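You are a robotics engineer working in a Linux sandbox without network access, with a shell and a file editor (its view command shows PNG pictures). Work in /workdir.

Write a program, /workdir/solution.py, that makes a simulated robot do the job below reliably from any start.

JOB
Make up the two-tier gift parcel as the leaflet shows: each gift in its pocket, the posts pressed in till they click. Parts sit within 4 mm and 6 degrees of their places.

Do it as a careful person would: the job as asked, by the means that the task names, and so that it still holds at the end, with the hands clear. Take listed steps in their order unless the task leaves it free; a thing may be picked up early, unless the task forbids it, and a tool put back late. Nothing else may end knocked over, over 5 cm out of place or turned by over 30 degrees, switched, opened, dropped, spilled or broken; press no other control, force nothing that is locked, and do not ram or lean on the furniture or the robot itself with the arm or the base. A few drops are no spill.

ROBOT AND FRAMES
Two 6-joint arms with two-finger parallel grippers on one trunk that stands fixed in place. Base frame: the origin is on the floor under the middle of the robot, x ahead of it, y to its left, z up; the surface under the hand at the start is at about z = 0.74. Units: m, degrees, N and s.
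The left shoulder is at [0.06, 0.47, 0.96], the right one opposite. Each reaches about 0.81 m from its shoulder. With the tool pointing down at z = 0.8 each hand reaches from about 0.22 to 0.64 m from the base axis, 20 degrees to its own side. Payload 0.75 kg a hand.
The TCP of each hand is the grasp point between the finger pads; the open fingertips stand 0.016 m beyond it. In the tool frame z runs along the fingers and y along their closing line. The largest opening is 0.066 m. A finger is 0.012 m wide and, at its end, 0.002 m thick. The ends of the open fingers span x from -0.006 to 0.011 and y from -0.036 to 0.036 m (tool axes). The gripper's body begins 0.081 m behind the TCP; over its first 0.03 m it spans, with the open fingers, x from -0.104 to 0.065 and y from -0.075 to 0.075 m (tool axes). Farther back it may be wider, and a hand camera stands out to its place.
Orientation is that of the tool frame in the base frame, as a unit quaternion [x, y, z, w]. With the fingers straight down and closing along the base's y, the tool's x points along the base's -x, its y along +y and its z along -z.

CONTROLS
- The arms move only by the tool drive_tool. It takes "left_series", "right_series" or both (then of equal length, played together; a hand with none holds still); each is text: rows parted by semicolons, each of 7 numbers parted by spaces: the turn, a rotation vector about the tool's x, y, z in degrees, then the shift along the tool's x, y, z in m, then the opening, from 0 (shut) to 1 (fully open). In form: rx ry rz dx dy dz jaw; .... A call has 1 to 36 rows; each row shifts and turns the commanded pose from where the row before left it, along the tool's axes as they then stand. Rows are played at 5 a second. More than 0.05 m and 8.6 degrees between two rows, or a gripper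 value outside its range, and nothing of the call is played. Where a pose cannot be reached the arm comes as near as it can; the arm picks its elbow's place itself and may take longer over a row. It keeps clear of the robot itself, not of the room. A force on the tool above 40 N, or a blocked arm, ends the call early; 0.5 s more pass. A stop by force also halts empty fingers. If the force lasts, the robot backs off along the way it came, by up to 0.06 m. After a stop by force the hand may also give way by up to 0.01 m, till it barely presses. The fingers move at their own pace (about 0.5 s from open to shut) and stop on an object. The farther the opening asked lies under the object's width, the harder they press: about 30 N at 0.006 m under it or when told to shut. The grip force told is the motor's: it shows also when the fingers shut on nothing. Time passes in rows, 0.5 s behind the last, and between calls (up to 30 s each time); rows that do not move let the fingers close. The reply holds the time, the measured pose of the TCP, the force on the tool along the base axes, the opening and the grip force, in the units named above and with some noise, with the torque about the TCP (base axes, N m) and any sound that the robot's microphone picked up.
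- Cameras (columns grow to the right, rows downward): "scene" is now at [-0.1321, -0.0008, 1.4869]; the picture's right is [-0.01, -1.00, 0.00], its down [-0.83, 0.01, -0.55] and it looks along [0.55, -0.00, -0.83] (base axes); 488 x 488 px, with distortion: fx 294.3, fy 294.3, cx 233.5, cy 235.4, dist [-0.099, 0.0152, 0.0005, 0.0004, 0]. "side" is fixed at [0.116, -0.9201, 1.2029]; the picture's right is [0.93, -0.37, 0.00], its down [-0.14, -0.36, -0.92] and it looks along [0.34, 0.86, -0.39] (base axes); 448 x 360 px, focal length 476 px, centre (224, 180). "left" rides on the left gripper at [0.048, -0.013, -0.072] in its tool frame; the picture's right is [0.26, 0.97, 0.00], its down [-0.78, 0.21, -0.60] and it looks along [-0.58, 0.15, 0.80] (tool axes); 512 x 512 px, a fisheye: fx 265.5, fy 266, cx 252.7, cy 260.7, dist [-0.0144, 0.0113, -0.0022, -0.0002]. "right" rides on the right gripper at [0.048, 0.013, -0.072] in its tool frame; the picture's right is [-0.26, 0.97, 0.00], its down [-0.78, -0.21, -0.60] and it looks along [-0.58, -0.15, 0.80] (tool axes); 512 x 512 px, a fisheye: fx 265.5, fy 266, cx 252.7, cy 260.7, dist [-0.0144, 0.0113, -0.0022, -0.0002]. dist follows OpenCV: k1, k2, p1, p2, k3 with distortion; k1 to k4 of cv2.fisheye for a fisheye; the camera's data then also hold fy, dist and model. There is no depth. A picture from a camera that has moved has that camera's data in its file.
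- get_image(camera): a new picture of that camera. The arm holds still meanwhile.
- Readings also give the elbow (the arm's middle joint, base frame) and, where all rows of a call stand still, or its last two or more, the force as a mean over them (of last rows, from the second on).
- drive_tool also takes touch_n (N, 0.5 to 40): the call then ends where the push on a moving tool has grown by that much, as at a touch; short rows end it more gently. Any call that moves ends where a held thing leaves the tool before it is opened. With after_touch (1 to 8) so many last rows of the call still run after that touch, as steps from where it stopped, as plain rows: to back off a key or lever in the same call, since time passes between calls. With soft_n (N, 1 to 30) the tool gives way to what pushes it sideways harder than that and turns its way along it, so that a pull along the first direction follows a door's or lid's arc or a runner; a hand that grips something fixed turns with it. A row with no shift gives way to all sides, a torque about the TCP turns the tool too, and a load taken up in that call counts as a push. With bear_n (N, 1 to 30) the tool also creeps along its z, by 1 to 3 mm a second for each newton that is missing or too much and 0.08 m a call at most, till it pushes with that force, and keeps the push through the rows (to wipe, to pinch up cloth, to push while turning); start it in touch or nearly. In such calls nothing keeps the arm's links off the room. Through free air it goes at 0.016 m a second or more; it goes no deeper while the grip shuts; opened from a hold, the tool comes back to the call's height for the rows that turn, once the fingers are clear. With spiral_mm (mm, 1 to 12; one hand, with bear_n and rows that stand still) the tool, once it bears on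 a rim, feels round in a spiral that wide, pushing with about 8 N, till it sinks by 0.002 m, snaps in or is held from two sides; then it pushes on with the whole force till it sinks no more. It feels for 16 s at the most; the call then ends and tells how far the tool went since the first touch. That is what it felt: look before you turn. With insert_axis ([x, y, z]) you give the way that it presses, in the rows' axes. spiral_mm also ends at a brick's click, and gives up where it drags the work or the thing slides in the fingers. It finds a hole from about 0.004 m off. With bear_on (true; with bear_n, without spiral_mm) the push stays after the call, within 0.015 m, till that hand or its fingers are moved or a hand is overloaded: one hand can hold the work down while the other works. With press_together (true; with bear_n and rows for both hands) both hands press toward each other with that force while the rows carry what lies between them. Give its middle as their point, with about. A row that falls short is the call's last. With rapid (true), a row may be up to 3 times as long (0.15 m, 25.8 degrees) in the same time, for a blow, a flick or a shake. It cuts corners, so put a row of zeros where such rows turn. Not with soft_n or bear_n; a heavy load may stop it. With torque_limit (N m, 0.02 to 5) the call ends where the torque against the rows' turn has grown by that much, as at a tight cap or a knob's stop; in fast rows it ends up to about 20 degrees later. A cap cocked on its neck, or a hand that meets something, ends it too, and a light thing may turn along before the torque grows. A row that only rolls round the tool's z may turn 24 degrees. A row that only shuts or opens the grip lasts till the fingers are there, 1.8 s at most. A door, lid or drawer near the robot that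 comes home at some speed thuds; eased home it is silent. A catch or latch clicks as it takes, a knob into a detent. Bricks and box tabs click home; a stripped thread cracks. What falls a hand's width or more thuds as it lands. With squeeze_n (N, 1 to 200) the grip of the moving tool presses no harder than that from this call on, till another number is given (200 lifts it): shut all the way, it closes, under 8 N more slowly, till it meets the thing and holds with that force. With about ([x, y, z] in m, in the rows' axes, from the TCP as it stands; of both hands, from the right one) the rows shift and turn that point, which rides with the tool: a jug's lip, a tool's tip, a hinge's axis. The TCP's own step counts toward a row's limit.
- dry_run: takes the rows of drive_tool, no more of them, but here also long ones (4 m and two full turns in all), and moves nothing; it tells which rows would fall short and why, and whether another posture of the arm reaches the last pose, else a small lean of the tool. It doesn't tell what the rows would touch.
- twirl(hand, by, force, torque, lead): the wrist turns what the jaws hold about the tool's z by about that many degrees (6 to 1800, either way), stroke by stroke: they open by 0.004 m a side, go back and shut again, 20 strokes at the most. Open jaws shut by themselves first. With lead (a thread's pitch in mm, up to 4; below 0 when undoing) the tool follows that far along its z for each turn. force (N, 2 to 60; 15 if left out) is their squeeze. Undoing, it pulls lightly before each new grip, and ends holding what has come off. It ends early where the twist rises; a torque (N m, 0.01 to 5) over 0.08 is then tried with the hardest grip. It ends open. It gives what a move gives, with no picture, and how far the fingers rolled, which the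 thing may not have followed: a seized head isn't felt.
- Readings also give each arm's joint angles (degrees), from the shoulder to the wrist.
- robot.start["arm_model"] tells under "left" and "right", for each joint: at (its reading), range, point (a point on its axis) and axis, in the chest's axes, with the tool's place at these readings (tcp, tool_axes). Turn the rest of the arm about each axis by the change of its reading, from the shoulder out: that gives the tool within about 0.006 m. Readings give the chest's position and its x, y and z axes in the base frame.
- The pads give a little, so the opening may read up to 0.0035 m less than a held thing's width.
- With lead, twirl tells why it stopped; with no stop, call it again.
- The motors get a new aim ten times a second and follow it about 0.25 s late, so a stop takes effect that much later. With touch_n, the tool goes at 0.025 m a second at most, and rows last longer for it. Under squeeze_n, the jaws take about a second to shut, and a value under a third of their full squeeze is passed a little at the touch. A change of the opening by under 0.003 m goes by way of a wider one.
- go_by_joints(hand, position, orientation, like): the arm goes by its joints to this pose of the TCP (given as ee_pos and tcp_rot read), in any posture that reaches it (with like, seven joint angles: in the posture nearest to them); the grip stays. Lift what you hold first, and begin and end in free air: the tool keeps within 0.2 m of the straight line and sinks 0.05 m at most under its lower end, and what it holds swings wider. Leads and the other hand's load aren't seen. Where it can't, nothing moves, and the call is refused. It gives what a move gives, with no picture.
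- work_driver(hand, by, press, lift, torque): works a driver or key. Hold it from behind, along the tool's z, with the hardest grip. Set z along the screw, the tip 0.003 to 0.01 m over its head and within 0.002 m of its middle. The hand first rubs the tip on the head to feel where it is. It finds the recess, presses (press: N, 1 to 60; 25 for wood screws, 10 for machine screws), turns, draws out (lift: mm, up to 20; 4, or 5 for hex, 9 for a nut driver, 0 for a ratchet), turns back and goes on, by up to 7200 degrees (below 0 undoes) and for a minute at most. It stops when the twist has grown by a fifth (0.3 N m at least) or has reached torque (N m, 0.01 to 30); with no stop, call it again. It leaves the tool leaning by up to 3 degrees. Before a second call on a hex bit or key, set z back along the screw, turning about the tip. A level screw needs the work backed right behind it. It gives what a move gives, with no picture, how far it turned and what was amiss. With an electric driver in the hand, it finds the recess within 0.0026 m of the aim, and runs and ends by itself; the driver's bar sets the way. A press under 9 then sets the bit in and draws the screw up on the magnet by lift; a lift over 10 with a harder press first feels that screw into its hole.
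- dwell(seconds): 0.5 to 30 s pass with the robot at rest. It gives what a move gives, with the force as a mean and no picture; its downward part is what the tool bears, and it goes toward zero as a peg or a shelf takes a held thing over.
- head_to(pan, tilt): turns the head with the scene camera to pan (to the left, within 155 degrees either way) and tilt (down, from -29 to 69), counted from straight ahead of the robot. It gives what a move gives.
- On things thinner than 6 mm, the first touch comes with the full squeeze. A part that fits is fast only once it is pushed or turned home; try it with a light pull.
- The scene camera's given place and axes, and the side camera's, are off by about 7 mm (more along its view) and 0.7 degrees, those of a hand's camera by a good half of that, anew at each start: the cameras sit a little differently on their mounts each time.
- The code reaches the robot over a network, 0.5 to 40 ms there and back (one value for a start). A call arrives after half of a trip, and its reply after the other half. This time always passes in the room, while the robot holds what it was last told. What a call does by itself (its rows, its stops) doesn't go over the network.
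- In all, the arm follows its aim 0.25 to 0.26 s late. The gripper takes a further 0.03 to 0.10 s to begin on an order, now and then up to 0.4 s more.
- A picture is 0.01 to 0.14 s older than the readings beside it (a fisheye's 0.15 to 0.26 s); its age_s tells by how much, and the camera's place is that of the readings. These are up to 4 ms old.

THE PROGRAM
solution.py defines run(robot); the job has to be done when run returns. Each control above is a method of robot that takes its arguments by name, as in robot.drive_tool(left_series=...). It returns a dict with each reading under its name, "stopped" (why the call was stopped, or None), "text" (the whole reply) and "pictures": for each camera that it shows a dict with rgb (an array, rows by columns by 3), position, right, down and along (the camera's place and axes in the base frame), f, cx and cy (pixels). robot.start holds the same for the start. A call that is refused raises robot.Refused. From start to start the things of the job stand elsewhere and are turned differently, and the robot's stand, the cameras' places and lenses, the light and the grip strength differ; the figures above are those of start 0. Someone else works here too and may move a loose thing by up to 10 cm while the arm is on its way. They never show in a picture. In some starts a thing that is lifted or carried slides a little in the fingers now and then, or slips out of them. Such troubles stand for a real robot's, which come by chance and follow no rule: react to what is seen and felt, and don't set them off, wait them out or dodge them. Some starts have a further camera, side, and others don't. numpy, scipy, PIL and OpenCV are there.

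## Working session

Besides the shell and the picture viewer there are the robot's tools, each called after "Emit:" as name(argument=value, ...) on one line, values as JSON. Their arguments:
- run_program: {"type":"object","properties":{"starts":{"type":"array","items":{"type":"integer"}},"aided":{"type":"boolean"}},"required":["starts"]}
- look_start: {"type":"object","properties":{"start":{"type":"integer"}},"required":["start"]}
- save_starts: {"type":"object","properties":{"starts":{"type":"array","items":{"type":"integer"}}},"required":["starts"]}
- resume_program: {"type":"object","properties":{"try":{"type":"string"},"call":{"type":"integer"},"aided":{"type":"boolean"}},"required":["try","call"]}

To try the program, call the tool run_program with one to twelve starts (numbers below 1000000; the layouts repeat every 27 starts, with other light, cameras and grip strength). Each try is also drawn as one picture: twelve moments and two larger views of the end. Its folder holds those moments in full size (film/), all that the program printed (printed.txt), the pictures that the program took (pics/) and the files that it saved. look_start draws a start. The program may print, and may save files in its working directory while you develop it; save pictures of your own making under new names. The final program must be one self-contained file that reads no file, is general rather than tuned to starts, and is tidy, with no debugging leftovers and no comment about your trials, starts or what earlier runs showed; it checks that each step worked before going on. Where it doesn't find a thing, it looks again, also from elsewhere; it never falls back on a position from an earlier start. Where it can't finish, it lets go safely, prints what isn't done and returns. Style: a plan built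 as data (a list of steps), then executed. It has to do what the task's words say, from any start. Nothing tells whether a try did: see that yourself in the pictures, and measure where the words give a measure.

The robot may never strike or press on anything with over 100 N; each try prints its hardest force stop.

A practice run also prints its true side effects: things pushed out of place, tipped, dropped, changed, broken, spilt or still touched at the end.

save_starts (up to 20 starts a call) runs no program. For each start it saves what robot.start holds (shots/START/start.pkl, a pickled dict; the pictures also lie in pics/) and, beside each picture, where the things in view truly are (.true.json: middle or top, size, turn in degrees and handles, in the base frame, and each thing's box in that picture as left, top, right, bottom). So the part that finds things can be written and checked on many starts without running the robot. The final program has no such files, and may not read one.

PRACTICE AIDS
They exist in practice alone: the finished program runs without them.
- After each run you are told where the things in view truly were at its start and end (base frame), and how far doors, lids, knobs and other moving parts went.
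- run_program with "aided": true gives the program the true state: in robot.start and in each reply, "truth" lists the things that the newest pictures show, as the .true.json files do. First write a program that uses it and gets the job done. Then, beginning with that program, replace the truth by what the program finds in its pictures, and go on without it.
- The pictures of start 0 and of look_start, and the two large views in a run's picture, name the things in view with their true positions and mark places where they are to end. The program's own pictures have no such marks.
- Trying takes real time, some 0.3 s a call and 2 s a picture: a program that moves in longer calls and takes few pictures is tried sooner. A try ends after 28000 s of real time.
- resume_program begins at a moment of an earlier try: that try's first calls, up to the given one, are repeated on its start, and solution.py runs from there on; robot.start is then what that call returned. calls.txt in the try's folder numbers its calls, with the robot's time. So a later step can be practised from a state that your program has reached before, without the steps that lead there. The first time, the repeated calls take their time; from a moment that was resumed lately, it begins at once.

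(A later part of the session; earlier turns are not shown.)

Emit:
run_program(starts=[243,244,245,251,252,253,254,256,260,261,268,269])

```text
start 243: the program ran to its end; ended at 1578 s after 932 calls; force stops 0; side effects: none; picture: runs/052_start243/film.png
truly, at the start (base frame, m): large rattan tray middle [0.446, -0.026, 0.756], turned -170.0 degrees; tea carton middle [0.454, 0.386, 0.786], turned -160.0 degrees; coffee carton middle [0.624, 0.412, 0.786], turned -115.0 degrees; date carton middle [0.643, 0.003, 0.778], turned 113.0 degrees; small jam jar middle [0.323, 0.382, 0.776], turned -34.0 degrees; small honey jar middle [0.541, 0.338, 0.776], turned -92.0 degrees; small jam jar middle [0.304, 0.18, 0.772], turned -174.0 degrees; small honey jar middle [0.657, 0.321, 0.773], turned -38.0 degrees; small rattan tray middle [0.359, -0.36, 0.764], turned -100.0 degrees; sweet carton middle [0.583, 0.133, 0.754], turned -103.0 degrees; sweet carton middle [0.609, 0.501, 0.767], turned -110.0 degrees; sweet carton middle [0.348, 0.482, 0.754], turned 101.0 degrees; sweet carton middle [0.395, 0.246, 0.775], turned -91.0 degrees; sweet carton middle [0.525, 0.141, 0.767], turned 171.0 degrees; greeting sign middle [0.501, -0.399, 0.771], turned -86.0 degrees; rattan arch middle [0.589, -0.298, 0.8], turned -86.0 degrees
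truly, at the end (base frame, m): large rattan tray middle [0.378, -0.013, 0.756], turned -90.0 degrees; tea carton middle [0.414, 0.053, 0.784], turned 90.0 degrees; coffee carton middle [0.414, -0.013, 0.784], turned 90.0 degrees; date carton middle [0.413, -0.079, 0.784], turned 90.0 degrees; small jam jar middle [0.331, -0.044, 0.774], turned -53.0 degrees; small honey jar middle [0.331, -0.104, 0.774], turned -121.0 degrees; small jam jar middle [0.328, 0.077, 0.774], turned -90.0 degrees; small honey jar middle [0.329, 0.016, 0.774], turned -69.0 degrees; small rattan tray middle [0.413, -0.013, 0.86], turned -89.0 degrees; sweet carton middle [0.424, 0.062, 0.877], turned 91.0 degrees; sweet carton middle [0.424, 0.024, 0.877], turned 91.0 degrees; sweet carton middle [0.426, -0.014, 0.877], turned -89.0 degrees; sweet carton middle [0.424, -0.052, 0.877], turned 1.0 degrees; sweet carton middle [0.426, -0.09, 0.877], turned -179.0 degrees; greeting sign middle [0.383, -0.014, 0.873], turned -89.0 degrees; rattan arch middle [0.413, -0.013, 0.902], turned -89.0 degrees
Could not put the sweets in the small tray: stopped in row 7 (left hand): the held thing left the tool; the commanded pose is now the measured one.
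The parcel is made up.

start 244: the program ran to its end; ended at 2023 s after 918 calls; force stops 1, the hardest at 46 N; side effects: none; picture: runs/052_start244/film.png
truly, at the start (base frame, m): large rattan tray middle [0.42, -0.095, 0.756], turned 88.0 degrees; tea carton middle [0.455, 0.093, 0.786], turned 18.0 degrees; coffee carton middle [0.661, 0.307, 0.783], turned 156.0 degrees; date carton middle [0.632, 0.01, 0.778], turned -21.0 degrees; small jam jar middle [0.35, 0.331, 0.776], turned -32.0 degrees; small honey jar middle [0.513, 0.426, 0.768], turned 55.0 degrees; small jam jar middle [0.513, 0.182, 0.776], turned 116.0 degrees; small honey jar middle [0.689, 0.197, 0.768], turned -95.0 degrees; small rattan tray middle [0.387, -0.4, 0.764], turned -90.0 degrees; sweet carton middle [0.392, 0.399, 0.767], turned 34.0 degrees; sweet carton middle [0.7, 0.365, 0.767], turned -177.0 degrees; sweet carton middle [0.658, 0.077, 0.767], turned -14.0 degrees; sweet carton middle [0.336, 0.162, 0.775], turned -46.0 degrees; sweet carton middle [0.335, 0.094, 0.775], turned -87.0 degrees; greeting sign middle [0.507, -0.495, 0.771], turned -90.0 degrees; rattan arch middle [0.602, -0.4, 0.8], turned -90.0 degrees
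truly, at the end (base frame, m): large rattan tray middle [0.386, -0.073, 0.756], turned -90.0 degrees; tea carton middle [0.421, -0.008, 0.784], turned -90.0 degrees; coffee carton middle [0.422, -0.074, 0.784], turned 91.0 degrees; date carton middle [0.422, -0.139, 0.784], turned -89.0 degrees; small jam jar middle [0.338, 0.015, 0.774], turned -143.0 degrees; small honey jar middle [0.339, -0.046, 0.774], turned 12.0 degrees; small jam jar middle [0.339, -0.104, 0.774], turned 100.0 degrees; small honey jar middle [0.339, -0.165, 0.774], turned -128.0 degrees; small rattan tray middle [0.388, -0.4, 0.764], turned -90.0 degrees; sweet carton middle [0.392, 0.399, 0.767], turned 34.0 degrees; sweet carton middle [0.7, 0.365, 0.767], turned -177.0 degrees; sweet carton middle [0.658, 0.077, 0.767], turned -14.0 degrees; sweet carton middle [0.336, 0.162, 0.775], turned -47.0 degrees; sweet carton middle [0.532, 0.293, 0.775], turned -15.0 degrees; greeting sign middle [0.508, -0.495, 0.771], turned -90.0 degrees; rattan arch middle [0.603, -0.4, 0.8], turned -90.0 degrees
Could not set the large tray within reach: the large tray has moved.
Could not set the small tray on the posts: the right hand does not get down to its part.
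Could not set the small tray on the posts: the small tray has moved.
Could not set the small tray on the posts: the right hand does not get down to its part.
Could not set the small tray on the posts: stopped in row 4 (right hand): the force on the tool passed its limit at 46 N (the readings are from after the stop); the commanded pose is now the measured one.
Could not set the small tray on the posts: the small tray has moved.
Could not set the small tray on the posts: the small tray has moved.
Not done: set the small tray on the posts; put the sweets in the small tray; stand the sign in its slot; check the upper tier; set the arch in its holes; check the arch; take the hands away.

start 245: the program ran to its end; ended at 1541 s after 942 calls; force stops 0; side effects: none; picture: runs/052_start245/film.png
truly, at the start (base frame, m): large rattan tray middle [0.487, -0.112, 0.756], turned -161.0 degrees; tea carton middle [0.421, 0.088, 0.786], turned -76.0 degrees; coffee carton middle [0.367, 0.426, 0.778], turned 1.0 degrees; date carton middle [0.359, 0.183, 0.786], turned -144.0 degrees; small jam jar middle [0.442, 0.181, 0.776], turned -74.0 degrees; small honey jar middle [0.567, 0.394, 0.762], turned 7.0 degrees; small jam jar middle [0.492, 0.38, 0.768], turned 53.0 degrees; small honey jar middle [0.601, 0.085, 0.776], turned -88.0 degrees; small rattan tray middle [0.394, -0.455, 0.764], turned 88.0 degrees; sweet carton middle [0.511, 0.193, 0.775], turned -33.0 degrees; sweet carton middle [0.428, 0.306, 0.775], turned -48.0 degrees; sweet carton middle [0.485, 0.255, 0.775], turned -79.0 degrees; sweet carton middle [0.583, 0.154, 0.775], turned -74.0 degrees; sweet carton middle [0.675, 0.062, 0.767], turned -123.0 degrees; greeting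 sign middle [0.507, -0.495, 0.771], turned -90.0 degrees; rattan arch middle [0.602, -0.4, 0.8], turned -90.0 degrees
truly, at the end (base frame, m): large rattan tray middle [0.388, -0.065, 0.756], turned -89.0 degrees; tea carton middle [0.423, 0.0, 0.784], turned -90.0 degrees; coffee carton middle [0.422, -0.064, 0.784], turned 91.0 degrees; date carton middle [0.424, -0.131, 0.784], turned 90.0 degrees; small jam jar middle [0.34, -0.095, 0.774], turned -80.0 degrees; small honey jar middle [0.339, -0.035, 0.774], turned -88.0 degrees; small jam jar middle [0.339, 0.025, 0.774], turned 17.0 degrees; small honey jar middle [0.34, -0.156, 0.774], turned -137.0 degrees; small rattan tray middle [0.423, -0.064, 0.86], turned -89.0 degrees; sweet carton middle [0.436, -0.14, 0.877], turned -90.0 degrees; sweet carton middle [0.435, -0.103, 0.877], turned 2.0 degrees; sweet carton middle [0.434, -0.065, 0.877], turned 1.0 degrees; sweet carton middle [0.435, -0.027, 0.877], turned -179.0 degrees; sweet carton middle [0.433, 0.011, 0.877], turned -179.0 degrees; greeting sign middle [0.391, -0.064, 0.873], turned 91.0 degrees; rattan arch middle [0.423, -0.065, 0.902], turned -88.0 degrees
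The parcel is made up.

start 251: the program ran to its end; ended at 1270 s after 784 calls; force stops 0; side effects: none; picture: runs/052_start251/film.png
truly, at the start (base frame, m): large rattan tray middle [0.482, -0.095, 0.756], turned -90.0 degrees; tea carton middle [0.506, 0.423, 0.778], turned -78.0 degrees; coffee carton middle [0.602, 0.415, 0.778], turned -69.0 degrees; date carton middle [0.597, 0.227, 0.786], turned 71.0 degrees; small jam jar middle [0.35, 0.18, 0.776], turned 79.0 degrees; small honey jar middle [0.516, 0.154, 0.776], turned 84.0 degrees; small jam jar middle [0.696, 0.156, 0.768], turned 92.0 degrees; small honey jar middle [0.536, 0.218, 0.776], turned 90.0 degrees; small rattan tray middle [0.419, -0.422, 0.764], turned -85.0 degrees; sweet carton middle [0.451, 0.277, 0.775], turned -27.0 degrees; sweet carton middle [0.691, 0.307, 0.767], turned -114.0 degrees; sweet carton middle [0.376, 0.308, 0.775], turned -53.0 degrees; sweet carton middle [0.342, -0.072, 0.767], turned 175.0 degrees; sweet carton middle [0.619, 0.016, 0.767], turned 176.0 degrees; greeting sign middle [0.5, -0.497, 0.771], turned -87.0 degrees; rattan arch middle [0.59, -0.397, 0.8], turned -87.0 degrees
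truly, at the end (base frame, m): large rattan tray middle [0.382, -0.07, 0.756], turned -90.0 degrees; tea carton middle [0.417, -0.004, 0.784], turned -90.0 degrees; coffee carton middle [0.418, -0.07, 0.784], turned -90.0 degrees; date carton middle [0.418, -0.137, 0.784], turned 90.0 degrees; small jam jar middle [0.334, -0.101, 0.774], turned 61.0 degrees; small honey jar middle [0.333, -0.041, 0.774], turned -14.0 degrees; small jam jar middle [0.334, 0.021, 0.774], turned 76.0 degrees; small honey jar middle [0.334, -0.161, 0.774], turned 152.0 degrees; small rattan tray middle [0.417, -0.07, 0.86], turned -89.0 degrees; sweet carton middle [0.43, -0.147, 0.877], turned 1.0 degrees; sweet carton middle [0.429, -0.032, 0.877], turned -179.0 degrees; sweet carton middle [0.429, -0.071, 0.877], turned 90.0 degrees; sweet carton middle [0.428, -0.109, 0.877], turned -90.0 degrees; sweet carton middle [0.429, 0.007, 0.877], turned 0.0 degrees; greeting sign middle [0.387, -0.07, 0.873], turned 90.0 degrees; rattan arch middle [0.416, -0.07, 0.902], turned -89.0 degrees
The parcel is made up.

start 252: the program ran to its end; ended at 1414 s after 861 calls; force stops 0; side effects: none; picture: runs/052_start252/film.png
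truly, at the start (base frame, m): large rattan tray middle [0.482, -0.095, 0.756], turned -90.0 degrees; tea carton middle [0.703, 0.205, 0.778], turned 165.0 degrees; coffee carton middle [0.331, 0.017, 0.778], turned -6.0 degrees; date carton middle [0.552, 0.417, 0.778], turned 94.0 degrees; small jam jar middle [0.464, 0.445, 0.768], turned 134.0 degrees; small honey jar middle [0.426, 0.299, 0.776], turned -97.0 degrees; small jam jar middle [0.604, 0.082, 0.776], turned -29.0 degrees; small honey jar middle [0.622, -0.012, 0.768], turned -106.0 degrees; small rattan tray middle [0.383, -0.393, 0.764], turned -91.0 degrees; sweet carton middle [0.668, 0.377, 0.754], turned 56.0 degrees; sweet carton middle [0.592, 0.192, 0.775], turned 129.0 degrees; sweet carton middle [0.366, 0.22, 0.775], turned 142.0 degrees; sweet carton middle [0.331, 0.081, 0.775], turned -50.0 degrees; sweet carton middle [0.614, 0.265, 0.775], turned 66.0 degrees; greeting sign middle [0.502, -0.49, 0.771], turned -91.0 degrees; rattan arch middle [0.598, -0.397, 0.8], turned -91.0 degrees
truly, at the end (base frame, m): large rattan tray middle [0.381, -0.074, 0.756], turned -90.0 degrees; tea carton middle [0.418, -0.009, 0.784], turned 90.0 degrees; coffee carton middle [0.416, -0.073, 0.784], turned -90.0 degrees; date carton middle [0.417, -0.14, 0.784], turned -90.0 degrees; small jam jar middle [0.334, -0.104, 0.774], turned 57.0 degrees; small honey jar middle [0.334, -0.165, 0.774], turned 80.0 degrees; small jam jar middle [0.335, 0.015, 0.774], turned -35.0 degrees; small honey jar middle [0.335, -0.043, 0.774], turned 172.0 degrees; small rattan tray middle [0.416, -0.075, 0.86], turned -90.0 degrees; sweet carton middle [0.428, 0.0, 0.877], turned 90.0 degrees; sweet carton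 middle [0.429, -0.112, 0.877], turned 90.0 degrees; sweet carton middle [0.429, -0.076, 0.877], turned 0.0 degrees; sweet carton middle [0.428, -0.037, 0.877], turned 0.0 degrees; sweet carton middle [0.428, -0.151, 0.877], turned 0.0 degrees; greeting sign middle [0.386, -0.074, 0.873], turned -90.0 degrees; rattan arch middle [0.418, -0.076, 0.902], turned -89.0 degrees
The parcel is made up.

start 253: the program ran to its end; ended at 1692 s after 932 calls; force stops 0; side effects: none; picture: runs/052_start253/film.png
truly, at the start (base frame, m): large rattan tray middle [0.436, 0.006, 0.756], turned -91.0 degrees; tea carton middle [0.722, 0.337, 0.778], turned -40.0 degrees; coffee carton middle [0.407, 0.509, 0.778], turned -114.0 degrees; date carton middle [0.559, 0.491, 0.778], turned -125.0 degrees; small jam jar middle [0.304, 0.432, 0.776], turned -113.0 degrees; small honey jar middle [0.576, 0.183, 0.776], turned -64.0 degrees; small jam jar middle [0.408, 0.304, 0.776], turned -85.0 degrees; small honey jar middle [0.398, 0.227, 0.776], turned -7.0 degrees; small rattan tray middle [0.337, -0.3, 0.764], turned -90.0 degrees; sweet carton middle [0.422, 0.386, 0.775], turned -88.0 degrees; sweet carton middle [0.589, -0.063, 0.767], turned -87.0 degrees; sweet carton middle [0.638, 0.256, 0.767], turned 137.0 degrees; sweet carton middle [0.475, 0.207, 0.775], turned 74.0 degrees; sweet carton middle [0.493, 0.322, 0.775], turned 125.0 degrees; greeting sign middle [0.457, -0.395, 0.771], turned -90.0 degrees; rattan arch middle [0.552, -0.3, 0.8], turned -90.0 degrees
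truly, at the end (base frame, m): large rattan tray middle [0.331, 0.004, 0.756], turned -90.0 degrees; tea carton middle [0.366, 0.069, 0.784], turned -89.0 degrees; coffee carton middle [0.367, 0.003, 0.784], turned 90.0 degrees; date carton middle [0.368, -0.063, 0.784], turned 90.0 degrees; small jam jar middle [0.284, -0.027, 0.774], turned -145.0 degrees; small honey jar middle [0.284, -0.088, 0.774], turned -70.0 degrees; small jam jar middle [0.283, 0.092, 0.774], turned -101.0 degrees; small honey jar middle [0.283, 0.034, 0.774], turned 0.0 degrees; small rattan tray middle [0.366, 0.005, 0.86], turned -89.0 degrees; sweet carton middle [0.377, 0.081, 0.877], turned -179.0 degrees; sweet carton middle [0.377, 0.043, 0.877], turned 1.0 degrees; sweet carton middle [0.379, 0.006, 0.877], turned 91.0 degrees; sweet carton middle [0.379, -0.033, 0.877], turned 91.0 degrees; sweet carton middle [0.38, -0.072, 0.877], turned 91.0 degrees; greeting sign middle [0.336, 0.005, 0.873], turned -89.0 degrees; rattan arch middle [0.366, 0.006, 0.902], turned -89.0 degrees
Could not check the arch: the arch does not sit in its place.
Could not check the upper tier: the orange sweet carton does not sit in its place.
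The parcel is made up.

start 254: the program ran to its end; ended at 1268 s after 769 calls; force stops 0; side effects: none; picture: runs/052_start254/film.png
truly, at the start (base frame, m): large rattan tray middle [0.489, -0.001, 0.756], turned -10.0 degrees; tea carton middle [0.479, 0.51, 0.778], turned 165.0 degrees; coffee carton middle [0.392, 0.518, 0.778], turned 1.0 degrees; date carton middle [0.704, 0.423, 0.757], turned 91.0 degrees; small jam jar middle [0.394, 0.349, 0.776], turned 88.0 degrees; small honey jar middle [0.553, 0.235, 0.776], turned -176.0 degrees; small jam jar middle [0.7, 0.291, 0.768], turned -124.0 degrees; small honey jar middle [0.481, 0.17, 0.776], turned -144.0 degrees; small rattan tray middle [0.387, -0.3, 0.764], turned -90.0 degrees; sweet carton middle [0.384, 0.411, 0.775], turned -17.0 degrees; sweet carton middle [0.604, 0.181, 0.775], turned 69.0 degrees; sweet carton middle [0.673, 0.494, 0.767], turned 112.0 degrees; sweet carton middle [0.449, 0.287, 0.775], turned -72.0 degrees; sweet carton middle [0.608, 0.244, 0.775], turned -123.0 degrees; greeting sign middle [0.507, -0.395, 0.771], turned -90.0 degrees; rattan arch middle [0.602, -0.3, 0.8], turned -90.0 degrees
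truly, at the end (base frame, m): large rattan tray middle [0.385, -0.013, 0.756], turned -90.0 degrees; tea carton middle [0.419, 0.054, 0.784], turned 90.0 degrees; coffee carton middle [0.419, -0.012, 0.784], turned -90.0 degrees; date carton middle [0.421, -0.08, 0.784], turned 90.0 degrees; small jam jar middle [0.338, -0.044, 0.774], turned 94.0 degrees; small honey jar middle [0.337, 0.017, 0.774], turned 172.0 degrees; small jam jar middle [0.336, 0.077, 0.774], turned -150.0 degrees; small honey jar middle [0.337, -0.102, 0.774], turned -161.0 degrees; small rattan tray middle [0.421, -0.012, 0.86], turned -90.0 degrees; sweet carton middle [0.433, -0.087, 0.877], turned 90.0 degrees; sweet carton middle [0.433, 0.026, 0.877], turned 0.0 degrees; sweet carton middle [0.434, -0.012, 0.877], turned 0.0 degrees; sweet carton middle [0.434, -0.05, 0.877], turned -179.0 degrees; sweet carton middle [0.433, 0.064, 0.877], turned -180.0 degrees; greeting sign middle [0.392, -0.011, 0.873], turned -90.0 degrees; rattan arch middle [0.421, -0.011, 0.902], turned -89.0 degrees
The parcel is made up.

start 256: the program ran to its end; ended at 1524 s after 840 calls; force stops 0; side effects: none; picture: runs/052_start256/film.png
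truly, at the start (base frame, m): large rattan tray middle [0.463, 0.031, 0.756], turned 169.0 degrees; tea carton middle [0.654, 0.293, 0.784], turned -151.0 degrees; coffee carton middle [0.71, 0.353, 0.757], turned -117.0 degrees; date carton middle [0.562, 0.252, 0.786], turned 116.0 degrees; small jam jar middle [0.37, 0.455, 0.772], turned 141.0 degrees; small honey jar middle [0.486, 0.233, 0.776], turned 115.0 degrees; small jam jar middle [0.587, 0.493, 0.768], turned -137.0 degrees; small honey jar middle [0.354, 0.273, 0.776], turned 175.0 degrees; small rattan tray middle [0.379, -0.389, 0.764], turned 74.0 degrees; sweet carton middle [0.541, 0.338, 0.775], turned 146.0 degrees; sweet carton middle [0.474, 0.307, 0.775], turned 27.0 degrees; sweet carton middle [0.378, 0.353, 0.775], turned -73.0 degrees; sweet carton middle [0.584, 0.388, 0.775], turned 156.0 degrees; sweet carton middle [0.487, 0.487, 0.754], turned 2.0 degrees; greeting sign middle [0.506, -0.387, 0.771], turned -91.0 degrees; rattan arch middle [0.603, -0.294, 0.8], turned -91.0 degrees
truly, at the end (base frame, m): large rattan tray middle [0.425, 0.028, 0.756], turned -180.0 degrees; tea carton middle [0.492, -0.008, 0.784], turned 180.0 degrees; coffee carton middle [0.426, -0.008, 0.784], turned -179.0 degrees; date carton middle [0.36, -0.008, 0.784], turned -180.0 degrees; small jam jar middle [0.516, 0.075, 0.774], turned 33.0 degrees; small honey jar middle [0.335, 0.074, 0.774], turned 11.0 degrees; small jam jar middle [0.396, 0.075, 0.774], turned 161.0 degrees; small honey jar middle [0.456, 0.075, 0.774], turned 153.0 degrees; small rattan tray middle [0.426, -0.008, 0.86], turned -180.0 degrees; sweet carton middle [0.503, -0.02, 0.877], turned -180.0 degrees; sweet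 carton middle [0.465, -0.021, 0.877], turned -90.0 degrees; sweet carton middle [0.427, -0.021, 0.877], turned 90.0 degrees; sweet carton middle [0.388, -0.02, 0.877], turned 180.0 degrees; sweet carton middle [0.351, -0.02, 0.877], turned -90.0 degrees; greeting sign middle [0.427, 0.022, 0.873], turned -180.0 degrees; rattan arch middle [0.427, -0.008, 0.902], turned -179.0 degrees
Could not put the sweets in the small tray: the pink sweet carton has moved.
The parcel is made up.

start 260: the program ran to its end; ended at 1282 s after 771 calls; force stops 0; side effects: none; picture: runs/052_start260/film.png
truly, at the start (base frame, m): large rattan tray middle [0.47, 0.006, 0.756], turned 26.0 degrees; tea carton middle [0.625, 0.407, 0.786], turned -22.0 degrees; coffee carton middle [0.59, 0.201, 0.786], turned -151.0 degrees; date carton middle [0.448, 0.382, 0.786], turned -170.0 degrees; small jam jar middle [0.399, 0.312, 0.776], turned 144.0 degrees; small honey jar middle [0.779, 0.389, 0.768], turned 169.0 degrees; small jam jar middle [0.312, 0.472, 0.768], turned -51.0 degrees; small honey jar middle [0.304, 0.213, 0.772], turned -15.0 degrees; small rattan tray middle [0.387, -0.3, 0.764], turned -90.0 degrees; sweet carton middle [0.377, 0.497, 0.767], turned 102.0 degrees; sweet carton middle [0.458, 0.182, 0.775], turned -91.0 degrees; sweet carton middle [0.548, 0.433, 0.775], turned 121.0 degrees; sweet carton middle [0.486, 0.263, 0.775], turned -58.0 degrees; sweet carton middle [0.533, 0.263, 0.775], turned 93.0 degrees; greeting sign middle [0.507, -0.395, 0.771], turned -90.0 degrees; rattan arch middle [0.602, -0.3, 0.8], turned -90.0 degrees
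truly, at the end (base frame, m): large rattan tray middle [0.38, -0.009, 0.756], turned -90.0 degrees; tea carton middle [0.415, 0.057, 0.784], turned -90.0 degrees; coffee carton middle [0.416, -0.01, 0.784], turned 90.0 degrees; date carton middle [0.414, -0.076, 0.784], turned -90.0 degrees; small jam jar middle [0.332, -0.039, 0.774], turned 133.0 degrees; small honey jar middle [0.333, 0.02, 0.774], turned 143.0 degrees; small jam jar middle [0.332, 0.08, 0.774], turned -54.0 degrees; small honey jar middle [0.332, -0.099, 0.774], turned 86.0 degrees; small rattan tray middle [0.415, -0.009, 0.86], turned -90.0 degrees; sweet carton middle [0.427, -0.086, 0.877], turned -180.0 degrees; sweet carton middle [0.427, 0.029, 0.877], turned -179.0 degrees; sweet carton middle [0.426, -0.009, 0.877], turned 0.0 degrees; sweet carton middle [0.428, -0.048, 0.877], turned -180.0 degrees; sweet carton middle [0.428, 0.067, 0.877], turned 1.0 degrees; greeting sign middle [0.385, -0.009, 0.873], turned -89.0 degrees; rattan arch middle [0.415, -0.009, 0.902], turned -89.0 degrees
The parcel is made up.

start 261: the program ran to its end; ended at 1244 s after 754 calls; force stops 0; side effects: none; picture: runs/052_start261/film.png
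truly, at the start (base frame, m): large rattan tray middle [0.422, -0.048, 0.756], turned -92.0 degrees; tea carton middle [0.368, 0.183, 0.786], turned -179.0 degrees; coffee carton middle [0.64, 0.218, 0.778], turned -19.0 degrees; date carton middle [0.314, 0.365, 0.786], turned -69.0 degrees; small jam jar middle [0.426, 0.437, 0.768], turned 3.0 degrees; small honey jar middle [0.529, 0.442, 0.768], turned 46.0 degrees; small jam jar middle [0.525, 0.339, 0.776], turned 146.0 degrees; small honey jar middle [0.547, 0.214, 0.776], turned -180.0 degrees; small rattan tray middle [0.321, -0.401, 0.764], turned -104.0 degrees; sweet carton middle [0.447, 0.322, 0.775], turned 70.0 degrees; sweet carton middle [0.387, 0.298, 0.775], turned 179.0 degrees; sweet carton middle [0.571, 0.059, 0.767], turned 71.0 degrees; sweet carton middle [0.63, 0.16, 0.754], turned -54.0 degrees; sweet carton middle [0.427, 0.245, 0.775], turned -31.0 degrees; greeting sign middle [0.457, -0.445, 0.771], turned -90.0 degrees; rattan arch middle [0.552, -0.35, 0.8], turned -90.0 degrees
truly, at the end (base frame, m): large rattan tray middle [0.338, -0.017, 0.756], turned -91.0 degrees; tea carton middle [0.373, 0.05, 0.784], turned 89.0 degrees; coffee carton middle [0.373, -0.016, 0.784], turned -90.0 degrees; date carton middle [0.372, -0.083, 0.784], turned -90.0 degrees; small jam jar middle [0.291, 0.073, 0.774], turned -117.0 degrees; small honey jar middle [0.29, -0.107, 0.774], turned -11.0 degrees; small jam jar middle [0.29, -0.046, 0.774], turned 117.0 degrees; small honey jar middle [0.29, 0.012, 0.774], turned 76.0 degrees; small rattan tray middle [0.374, -0.018, 0.86], turned -90.0 degrees; sweet carton middle [0.386, 0.058, 0.877], turned 0.0 degrees; sweet carton middle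 [0.386, -0.056, 0.877], turned 87.0 degrees; sweet carton middle [0.386, -0.019, 0.877], turned -1.0 degrees; sweet carton middle [0.385, 0.019, 0.877], turned -90.0 degrees; sweet carton middle [0.385, -0.095, 0.877], turned 90.0 degrees; greeting sign middle [0.344, -0.017, 0.873], turned -90.0 degrees; rattan arch middle [0.373, -0.018, 0.902], turned -90.0 degrees
The parcel is made up.

start 268: the program ran to its end; ended at 1589 s after 870 calls; force stops 0; side effects: none; picture: runs/052_start268/film.png
truly, at the start (base frame, m): large rattan tray middle [0.424, -0.104, 0.756], turned 15.0 degrees; tea carton middle [0.537, 0.102, 0.786], turned -93.0 degrees; coffee carton middle [0.621, 0.301, 0.782], turned -155.0 degrees; date carton middle [0.632, 0.4, 0.778], turned -18.0 degrees; small jam jar middle [0.285, 0.384, 0.768], turned -94.0 degrees; small honey jar middle [0.574, 0.198, 0.776], turned -147.0 degrees; small jam jar middle [0.332, 0.28, 0.776], turned 5.0 degrees; small honey jar middle [0.461, 0.235, 0.776], turned 69.0 degrees; small rattan tray middle [0.337, -0.4, 0.764], turned -90.0 degrees; sweet carton middle [0.279, 0.051, 0.767], turned 95.0 degrees; sweet carton middle [0.416, 0.159, 0.775], turned 8.0 degrees; sweet carton middle [0.555, 0.373, 0.767], turned 83.0 degrees; sweet carton middle [0.642, 0.125, 0.754], turned 178.0 degrees; sweet carton middle [0.649, 0.208, 0.767], turned -90.0 degrees; greeting sign middle [0.457, -0.495, 0.771], turned -90.0 degrees; rattan arch middle [0.552, -0.4, 0.8], turned -90.0 degrees
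truly, at the end (base frame, m): large rattan tray middle [0.334, -0.077, 0.756], turned -89.0 degrees; tea carton middle [0.369, -0.01, 0.784], turned -89.0 degrees; coffee carton middle [0.369, -0.077, 0.784], turned 91.0 degrees; date carton middle [0.369, -0.142, 0.784], turned -89.0 degrees; small jam jar middle [0.286, 0.012, 0.774], turned -59.0 degrees; small honey jar middle [0.288, -0.169, 0.774], turned -148.0 degrees; small jam jar middle [0.288, -0.108, 0.774], turned -55.0 degrees; small honey jar middle [0.286, -0.047, 0.774], turned 68.0 degrees; small rattan tray middle [0.369, -0.078, 0.86], turned -89.0 degrees; sweet carton middle [0.379, -0.002, 0.877], turned 92.0 degrees; sweet carton middle [0.382, -0.116, 0.877], turned 1.0 degrees; sweet carton middle [0.382, -0.078, 0.877], turned 2.0 degrees; sweet carton middle [0.381, -0.04, 0.877], turned -89.0 degrees; sweet carton middle [0.382, -0.154, 0.877], turned -179.0 degrees; greeting sign middle [0.339, -0.078, 0.873], turned 91.0 degrees; rattan arch middle [0.369, -0.078, 0.902], turned -89.0 degrees
Could not set the small tray on the posts: the small tray has moved.
Could not set the small tray on the posts: the small tray has moved.
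The parcel is made up.

start 269: the program ran to its end; ended at 1523 s after 870 calls; force stops 0; side effects: none; picture: runs/052_start269/film.png
truly, at the start (base frame, m): large rattan tray middle [0.481, -0.085, 0.756], turned -96.0 degrees; tea carton middle [0.653, 0.311, 0.757], turned -71.0 degrees; coffee carton middle [0.315, -0.063, 0.778], turned -39.0 degrees; date carton middle [0.651, 0.18, 0.778], turned -11.0 degrees; small jam jar middle [0.542, 0.199, 0.776], turned -43.0 degrees; small honey jar middle [0.29, 0.356, 0.772], turned -64.0 degrees; small jam jar middle [0.392, 0.293, 0.776], turned -90.0 degrees; small honey jar middle [0.44, 0.411, 0.768], turned 41.0 degrees; small rattan tray middle [0.35, -0.465, 0.764], turned 83.0 degrees; sweet carton middle [0.426, 0.142, 0.775], turned 24.0 degrees; sweet carton middle [0.473, 0.237, 0.775], turned 150.0 degrees; sweet carton middle [0.489, 0.372, 0.754], turned 176.0 degrees; sweet carton middle [0.285, 0.088, 0.775], turned 136.0 degrees; sweet carton middle [0.321, 0.16, 0.775], turned 177.0 degrees; greeting sign middle [0.461, -0.494, 0.771], turned -89.0 degrees; rattan arch middle [0.554, -0.397, 0.8], turned -89.0 degrees
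truly, at the end (base frame, m): large rattan tray middle [0.338, -0.064, 0.756], turned -91.0 degrees; tea carton middle [0.375, 0.001, 0.784], turned -91.0 degrees; coffee carton middle [0.373, -0.064, 0.784], turned -91.0 degrees; date carton middle [0.374, -0.131, 0.784], turned -91.0 degrees; small jam jar middle [0.291, -0.095, 0.774], turned -69.0 degrees; small honey jar middle [0.289, -0.155, 0.774], turned 160.0 degrees; small jam jar middle [0.292, 0.026, 0.774], turned -120.0 degrees; small honey jar middle [0.29, -0.034, 0.774], turned -100.0 degrees; small rattan tray middle [0.373, -0.064, 0.86], turned -90.0 degrees; sweet carton middle [0.386, 0.011, 0.877], turned 0.0 degrees; sweet carton middle [0.386, -0.027, 0.877], turned 90.0 degrees; sweet carton middle [0.385, -0.065, 0.877], turned 0.0 degrees; sweet carton middle [0.385, -0.102, 0.877], turned -180.0 degrees; sweet carton middle [0.386, -0.141, 0.877], turned -180.0 degrees; greeting sign middle [0.343, -0.063, 0.873], turned 90.0 degrees; rattan arch middle [0.373, -0.065, 0.902], turned -90.0 degrees
Could not put the cartons in the back row: the tea carton has moved.
The parcel is made up.
```

```bash
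cd /workdir/runs/052_start244; ls; ls pics | grep png | tr '\n' ' ' | cut -c1-6000; grep -c '!!!' /tmp/rl?.txt; wc -l /tmp/rl?.txt; grep -h -o '^[0-9]* .*!!!.*' /tmp/rl?.txt | sed -E 's/^([0-9]+) .*(.{200})$/\1 ... \2/'; cat /workdir/dev/rp.py /workdir/dev/dbg.py
```

```text
calls.txt
film
film.png
pics
printed.txt
solution.py
000_left.png 000_right.png 000_scene.png 000_side.png 007_scene.png 009_right.png 012_right.png 015_right.png 017_right.png 020_right.png 023_right.png 027_right.png 030_right.png 033_right.png 036_right.png 040_left.png 042_left.png 045_left.png 049_left.png 052_left.png 054_left.png 057_left.png 059_left.png 062_left.png 064_left.png 067_left.png 069_left.png 072_left.png 074_left.png 077_left.png 079_left.png 083_right.png 085_right.png 088_right.png 090_right.png 093_right.png 095_right.png 099_left.png 101_left.png 104_left.png 106_left.png 108_left.png 111_left.png 113_left.png 115_left.png 118_left.png 125_left.png 138_left.png 141_left.png 148_left.png 161_left.png 166_right.png 175_left.png 177_left.png 179_left.png 181_left.png 184_left.png 186_left.png 188_left.png 190_left.png 194_right.png 196_right.png 198_right.png 200_right.png 203_right.png 205_right.png 208_left.png 211_left.png 216_right.png 224_right.png 235_right.png 238_left.png 246_left.png 270_left.png 272_left.png 279_left.png 284_right.png 286_right.png 287_left.png 315_left.png 318_left.png 325_left.png 345_left.png 347_left.png 354_left.png 377_left.png 379_left.png 386_left.png 408_left.png 410_left.png 417_left.png 434_left.png 436_left.png 443_left.png 462_left.png 466_right.png 473_right.png 478_left.png 480_left.png 481_right.png 503_right.png 506_right.png 514_right.png 518_left.png 520_left.png 521_right.png 540_right.png 544_right.png 551_right.png 554_left.png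 556_left.png 557_right.png 576_right.png 579_right.png 587_right.png 590_left.png 592_left.png 593_right.png 613_right.png 616_right.png 619_right.png 622_left.png 624_left.png 627_right.png 637_left.png 640_left.png 642_left.png 644_left.png 646_left.png 648_left.png 650_left.png 652_left.png 655_right.png 657_right.png 659_right.png 661_right.png 663_right.png 665_right.png 669_left.png 671_left.png 674_right.png 676_right.png 679_left.png 681_left.png 685_right.png 692_left.png 694_left.png 696_left.png 698_left.png 700_left.png 702_left.png 704_left.png 706_left.png 709_right.png 711_right.png 713_right.png 715_right.png 718_right.png 720_right.png 723_left.png 725_left.png 728_right.png 730_right.png 733_left.png 735_left.png 739_right.png 741_right.png 744_left.png 746_left.png 749_right.png 759_left.png 761_left.png 763_left.png 765_left.png 767_left.png 770_left.png 772_left.png 774_left.png 777_right.png 779_right.png 781_right.png 783_right.png 785_right.png 787_right.png 790_left.png 792_left.png 796_right.png 798_right.png 801_left.png 803_left.png 806_right.png 817_left.png 819_left.png 821_left.png 823_left.png 825_left.png 827_left.png 829_left.png 832_left.png 835_right.png 837_right.png 839_right.png 841_right.png 843_right.png 845_right.png 848_left.png 850_left.png 853_right.png 855_right.png 859_left.png 861_left.png 864_right.png 871_left.png 873_left.png 875_left.png 877_left.png 879_left.png 881_left.png 883_left.png 885_left.png 888_right.png 890_right.png 892_right.png 894_right.png 897_right.png 899_right.png 902_left.png 904_left.png 907_right.png 909_right.png 912_left.png 914_left.png 917_right.png 919_right.png 923_left.png 925_left.png 928_right.png 935_left.png 937_left.png 939_left.png 941_left.png 943_left.png 945_left.png 947_left.png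 949_left.png 952_right.png 954_right.png 956_right.png 958_right.png 960_right.png 962_right.png 966_left.png 968_left.png 971_right.png 973_right.png 976_left.png 978_left.png 
/tmp/rl0.txt:0
/tmp/rl1.txt:0
/tmp/rl2.txt:4
   36 /tmp/rl0.txt
   19 /tmp/rl1.txt
   55 /tmp/rl2.txt
  110 total
81 43s site(370 9 -90 c7.0 b0 l t12) -jam:L7.7[30,30] !!!no way is found to bring the tea carton to its place jam:L13.9[42,48] jam:L7.1[42,48] pin:L6.0[42,48] blu:L9.7[0,0] blu:L5.6[42,48]
86 78s cof:L8.4[30,30] hon:L16.7[0,0] hon:R13.5[42,42]b -pin:L3.3[0,0] hon:R7.7[42,42] jam:L7.3[0,0] hon:L7.3[0,0] jam:L7.4[42,42] !!!no way is found to bring the post to its place
93 38s site(430 62 90 c15.6 b1 l t0) -ora:L3.3[0,0] site(430 62 90 c14.4 b0 l t0) !!!no way is found to bring the tea carton to its place pos:R5.3[54,54] pin:L5.5[18,18] sig:R5.0[24,24]
112 47s site(375 12 180 c6.5 b1 r t0) -jam:L3.3[0,0] site(375 12 180 c5.3 b0 r t0) dat:L14.5[24,24] dat:R8.9[36,54] !!!no way is found to bring the pink sweet carton to its place
# replay of the first survey from a try's saved pictures
from off import *
import off,json
def replay(run,verbose=True):
    d='/workdir/runs/%s/pics/'%run
    def pic(f):
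        j=json.load(open(f[:-3]+'json')); j['rgb']=cv2.imread(f)[...,::-1].copy(); return j
    F=[f for f in sorted(glob.glob(d+'*.png'),key=lambda p:int(p.split('/')[-1].split('_')[0])) if '/000_' not in f]
    st=pickle.load(open('/workdir/shots/0/start.pkl','rb'))
    class Q(Packer):
        def swing(s,*a): pass
        def look_at(s,arm,*a): return [s.look(arm)] if arm.side in F[0] else []
    p=Q(type('R',(),dict(start=st))); p.link.call=lambda *a,**k:0; p.link.picture=lambda c:pic(F.pop(0))
    K={}; off.keep=lambda n,v:K.update(v=v); off.trace=print if verbose else lambda *a:0
    try: p.survey()
    except Trouble as t: print(run,t)
    return p,K.get('v')
if __name__=='__main__':
    p,V=replay(sys.argv[1]); print({n:(p.world.fixtures[eval(n)][:3,3],heading(p.world.fixtures[eval(n)][:3,0])) for n in('GIFT_BOARD','PARTS_BOARD','LEAFLET')})
    save_state((p.world,V),'/workdir/tmp/rp.pkl')

SHOTS=[0]; CALLS=[0]; PACKER=[None]
def shot(view,text,*items):
    SHOTS[0]+=1; os.makedirs('shots',exist_ok=True); W=PACKER[0].world
    save_state((view,text,items,W.screens()),'shots/%03d.pkl'%SHOTS[0]); print('     shot',SHOTS[0])
def keep(name,obj): save_state(obj,'%s_%d.pkl'%(name,CALLS[0]))
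def checkpoint(p,tag):
    os.makedirs('cp',exist_ok=True); save_state(p,'cp/%d.pkl'%CALLS[0]); open('cp/index','a').write('%d %r %r\n'%(CALLS[0],p.link.reply['t'],tuple(p.link.reply['left_ee_pos'])))
    print('== CP',CALLS[0],tag,'t',p.link.reply['t'],'cpu %.0f'%time.process_time(),time.strftime('%T'))
class Counting:
    def __init__(s,r): s.r=r; s.start=r.start; s.Refused=r.Refused
    def __getattr__(s,n):
        def f(**k):
            CALLS[0]+=1; o=getattr(s.r,n)(**k)
            for l in o['text'].splitlines():
                if l.startswith('heard'): print('     ',l)
            if n=='get_image': open('cp_t','a').write('%d %r\n'%(CALLS[0],o.get('t')))
            return o
        return f
def run(robot):
    import glob,traceback
    quiet(); robot=Counting(robot); plan=PLAN
    if robot.start['t']>0:
        st=os.getcwd().split('_start')[-1]; tr,n=RESUME[int(st)]; CALLS[0]=n
        p=load_state('/workdir/runs/%s_start%s/cp/%d.pkl'%(tr,st,n),Link(robot)); once=[1]; plan=[(PLAN[0][0],lambda p:once.pop() if once else p.survey()),*PLAN[1:]]
    else: p=Packer(robot)
    PACKER[0]=p; q=Packer(type('R',(),dict(start=pickle.load(open('/workdir/shots/0/start.pkl','rb'))))); p.__dict__={**q.__dict__,**p.__dict__}; p.world.__dict__={**q.world.__dict__,**p.world.__dict__}
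    for a,b in zip(p.arms,q.arms): a.__dict__={**b.__dict__,**a.__dict__}
    for a in p.arms: a.aim_known=False; robot.start['t']>0 and a.anchor()
    try: execute(p,plan[:STOP-len(PLAN) or None])
    except Exception: traceback.print_exc(file=sys.stdout)
    checkpoint(p,'end')
MISHAPS_PER_STEP=5
```

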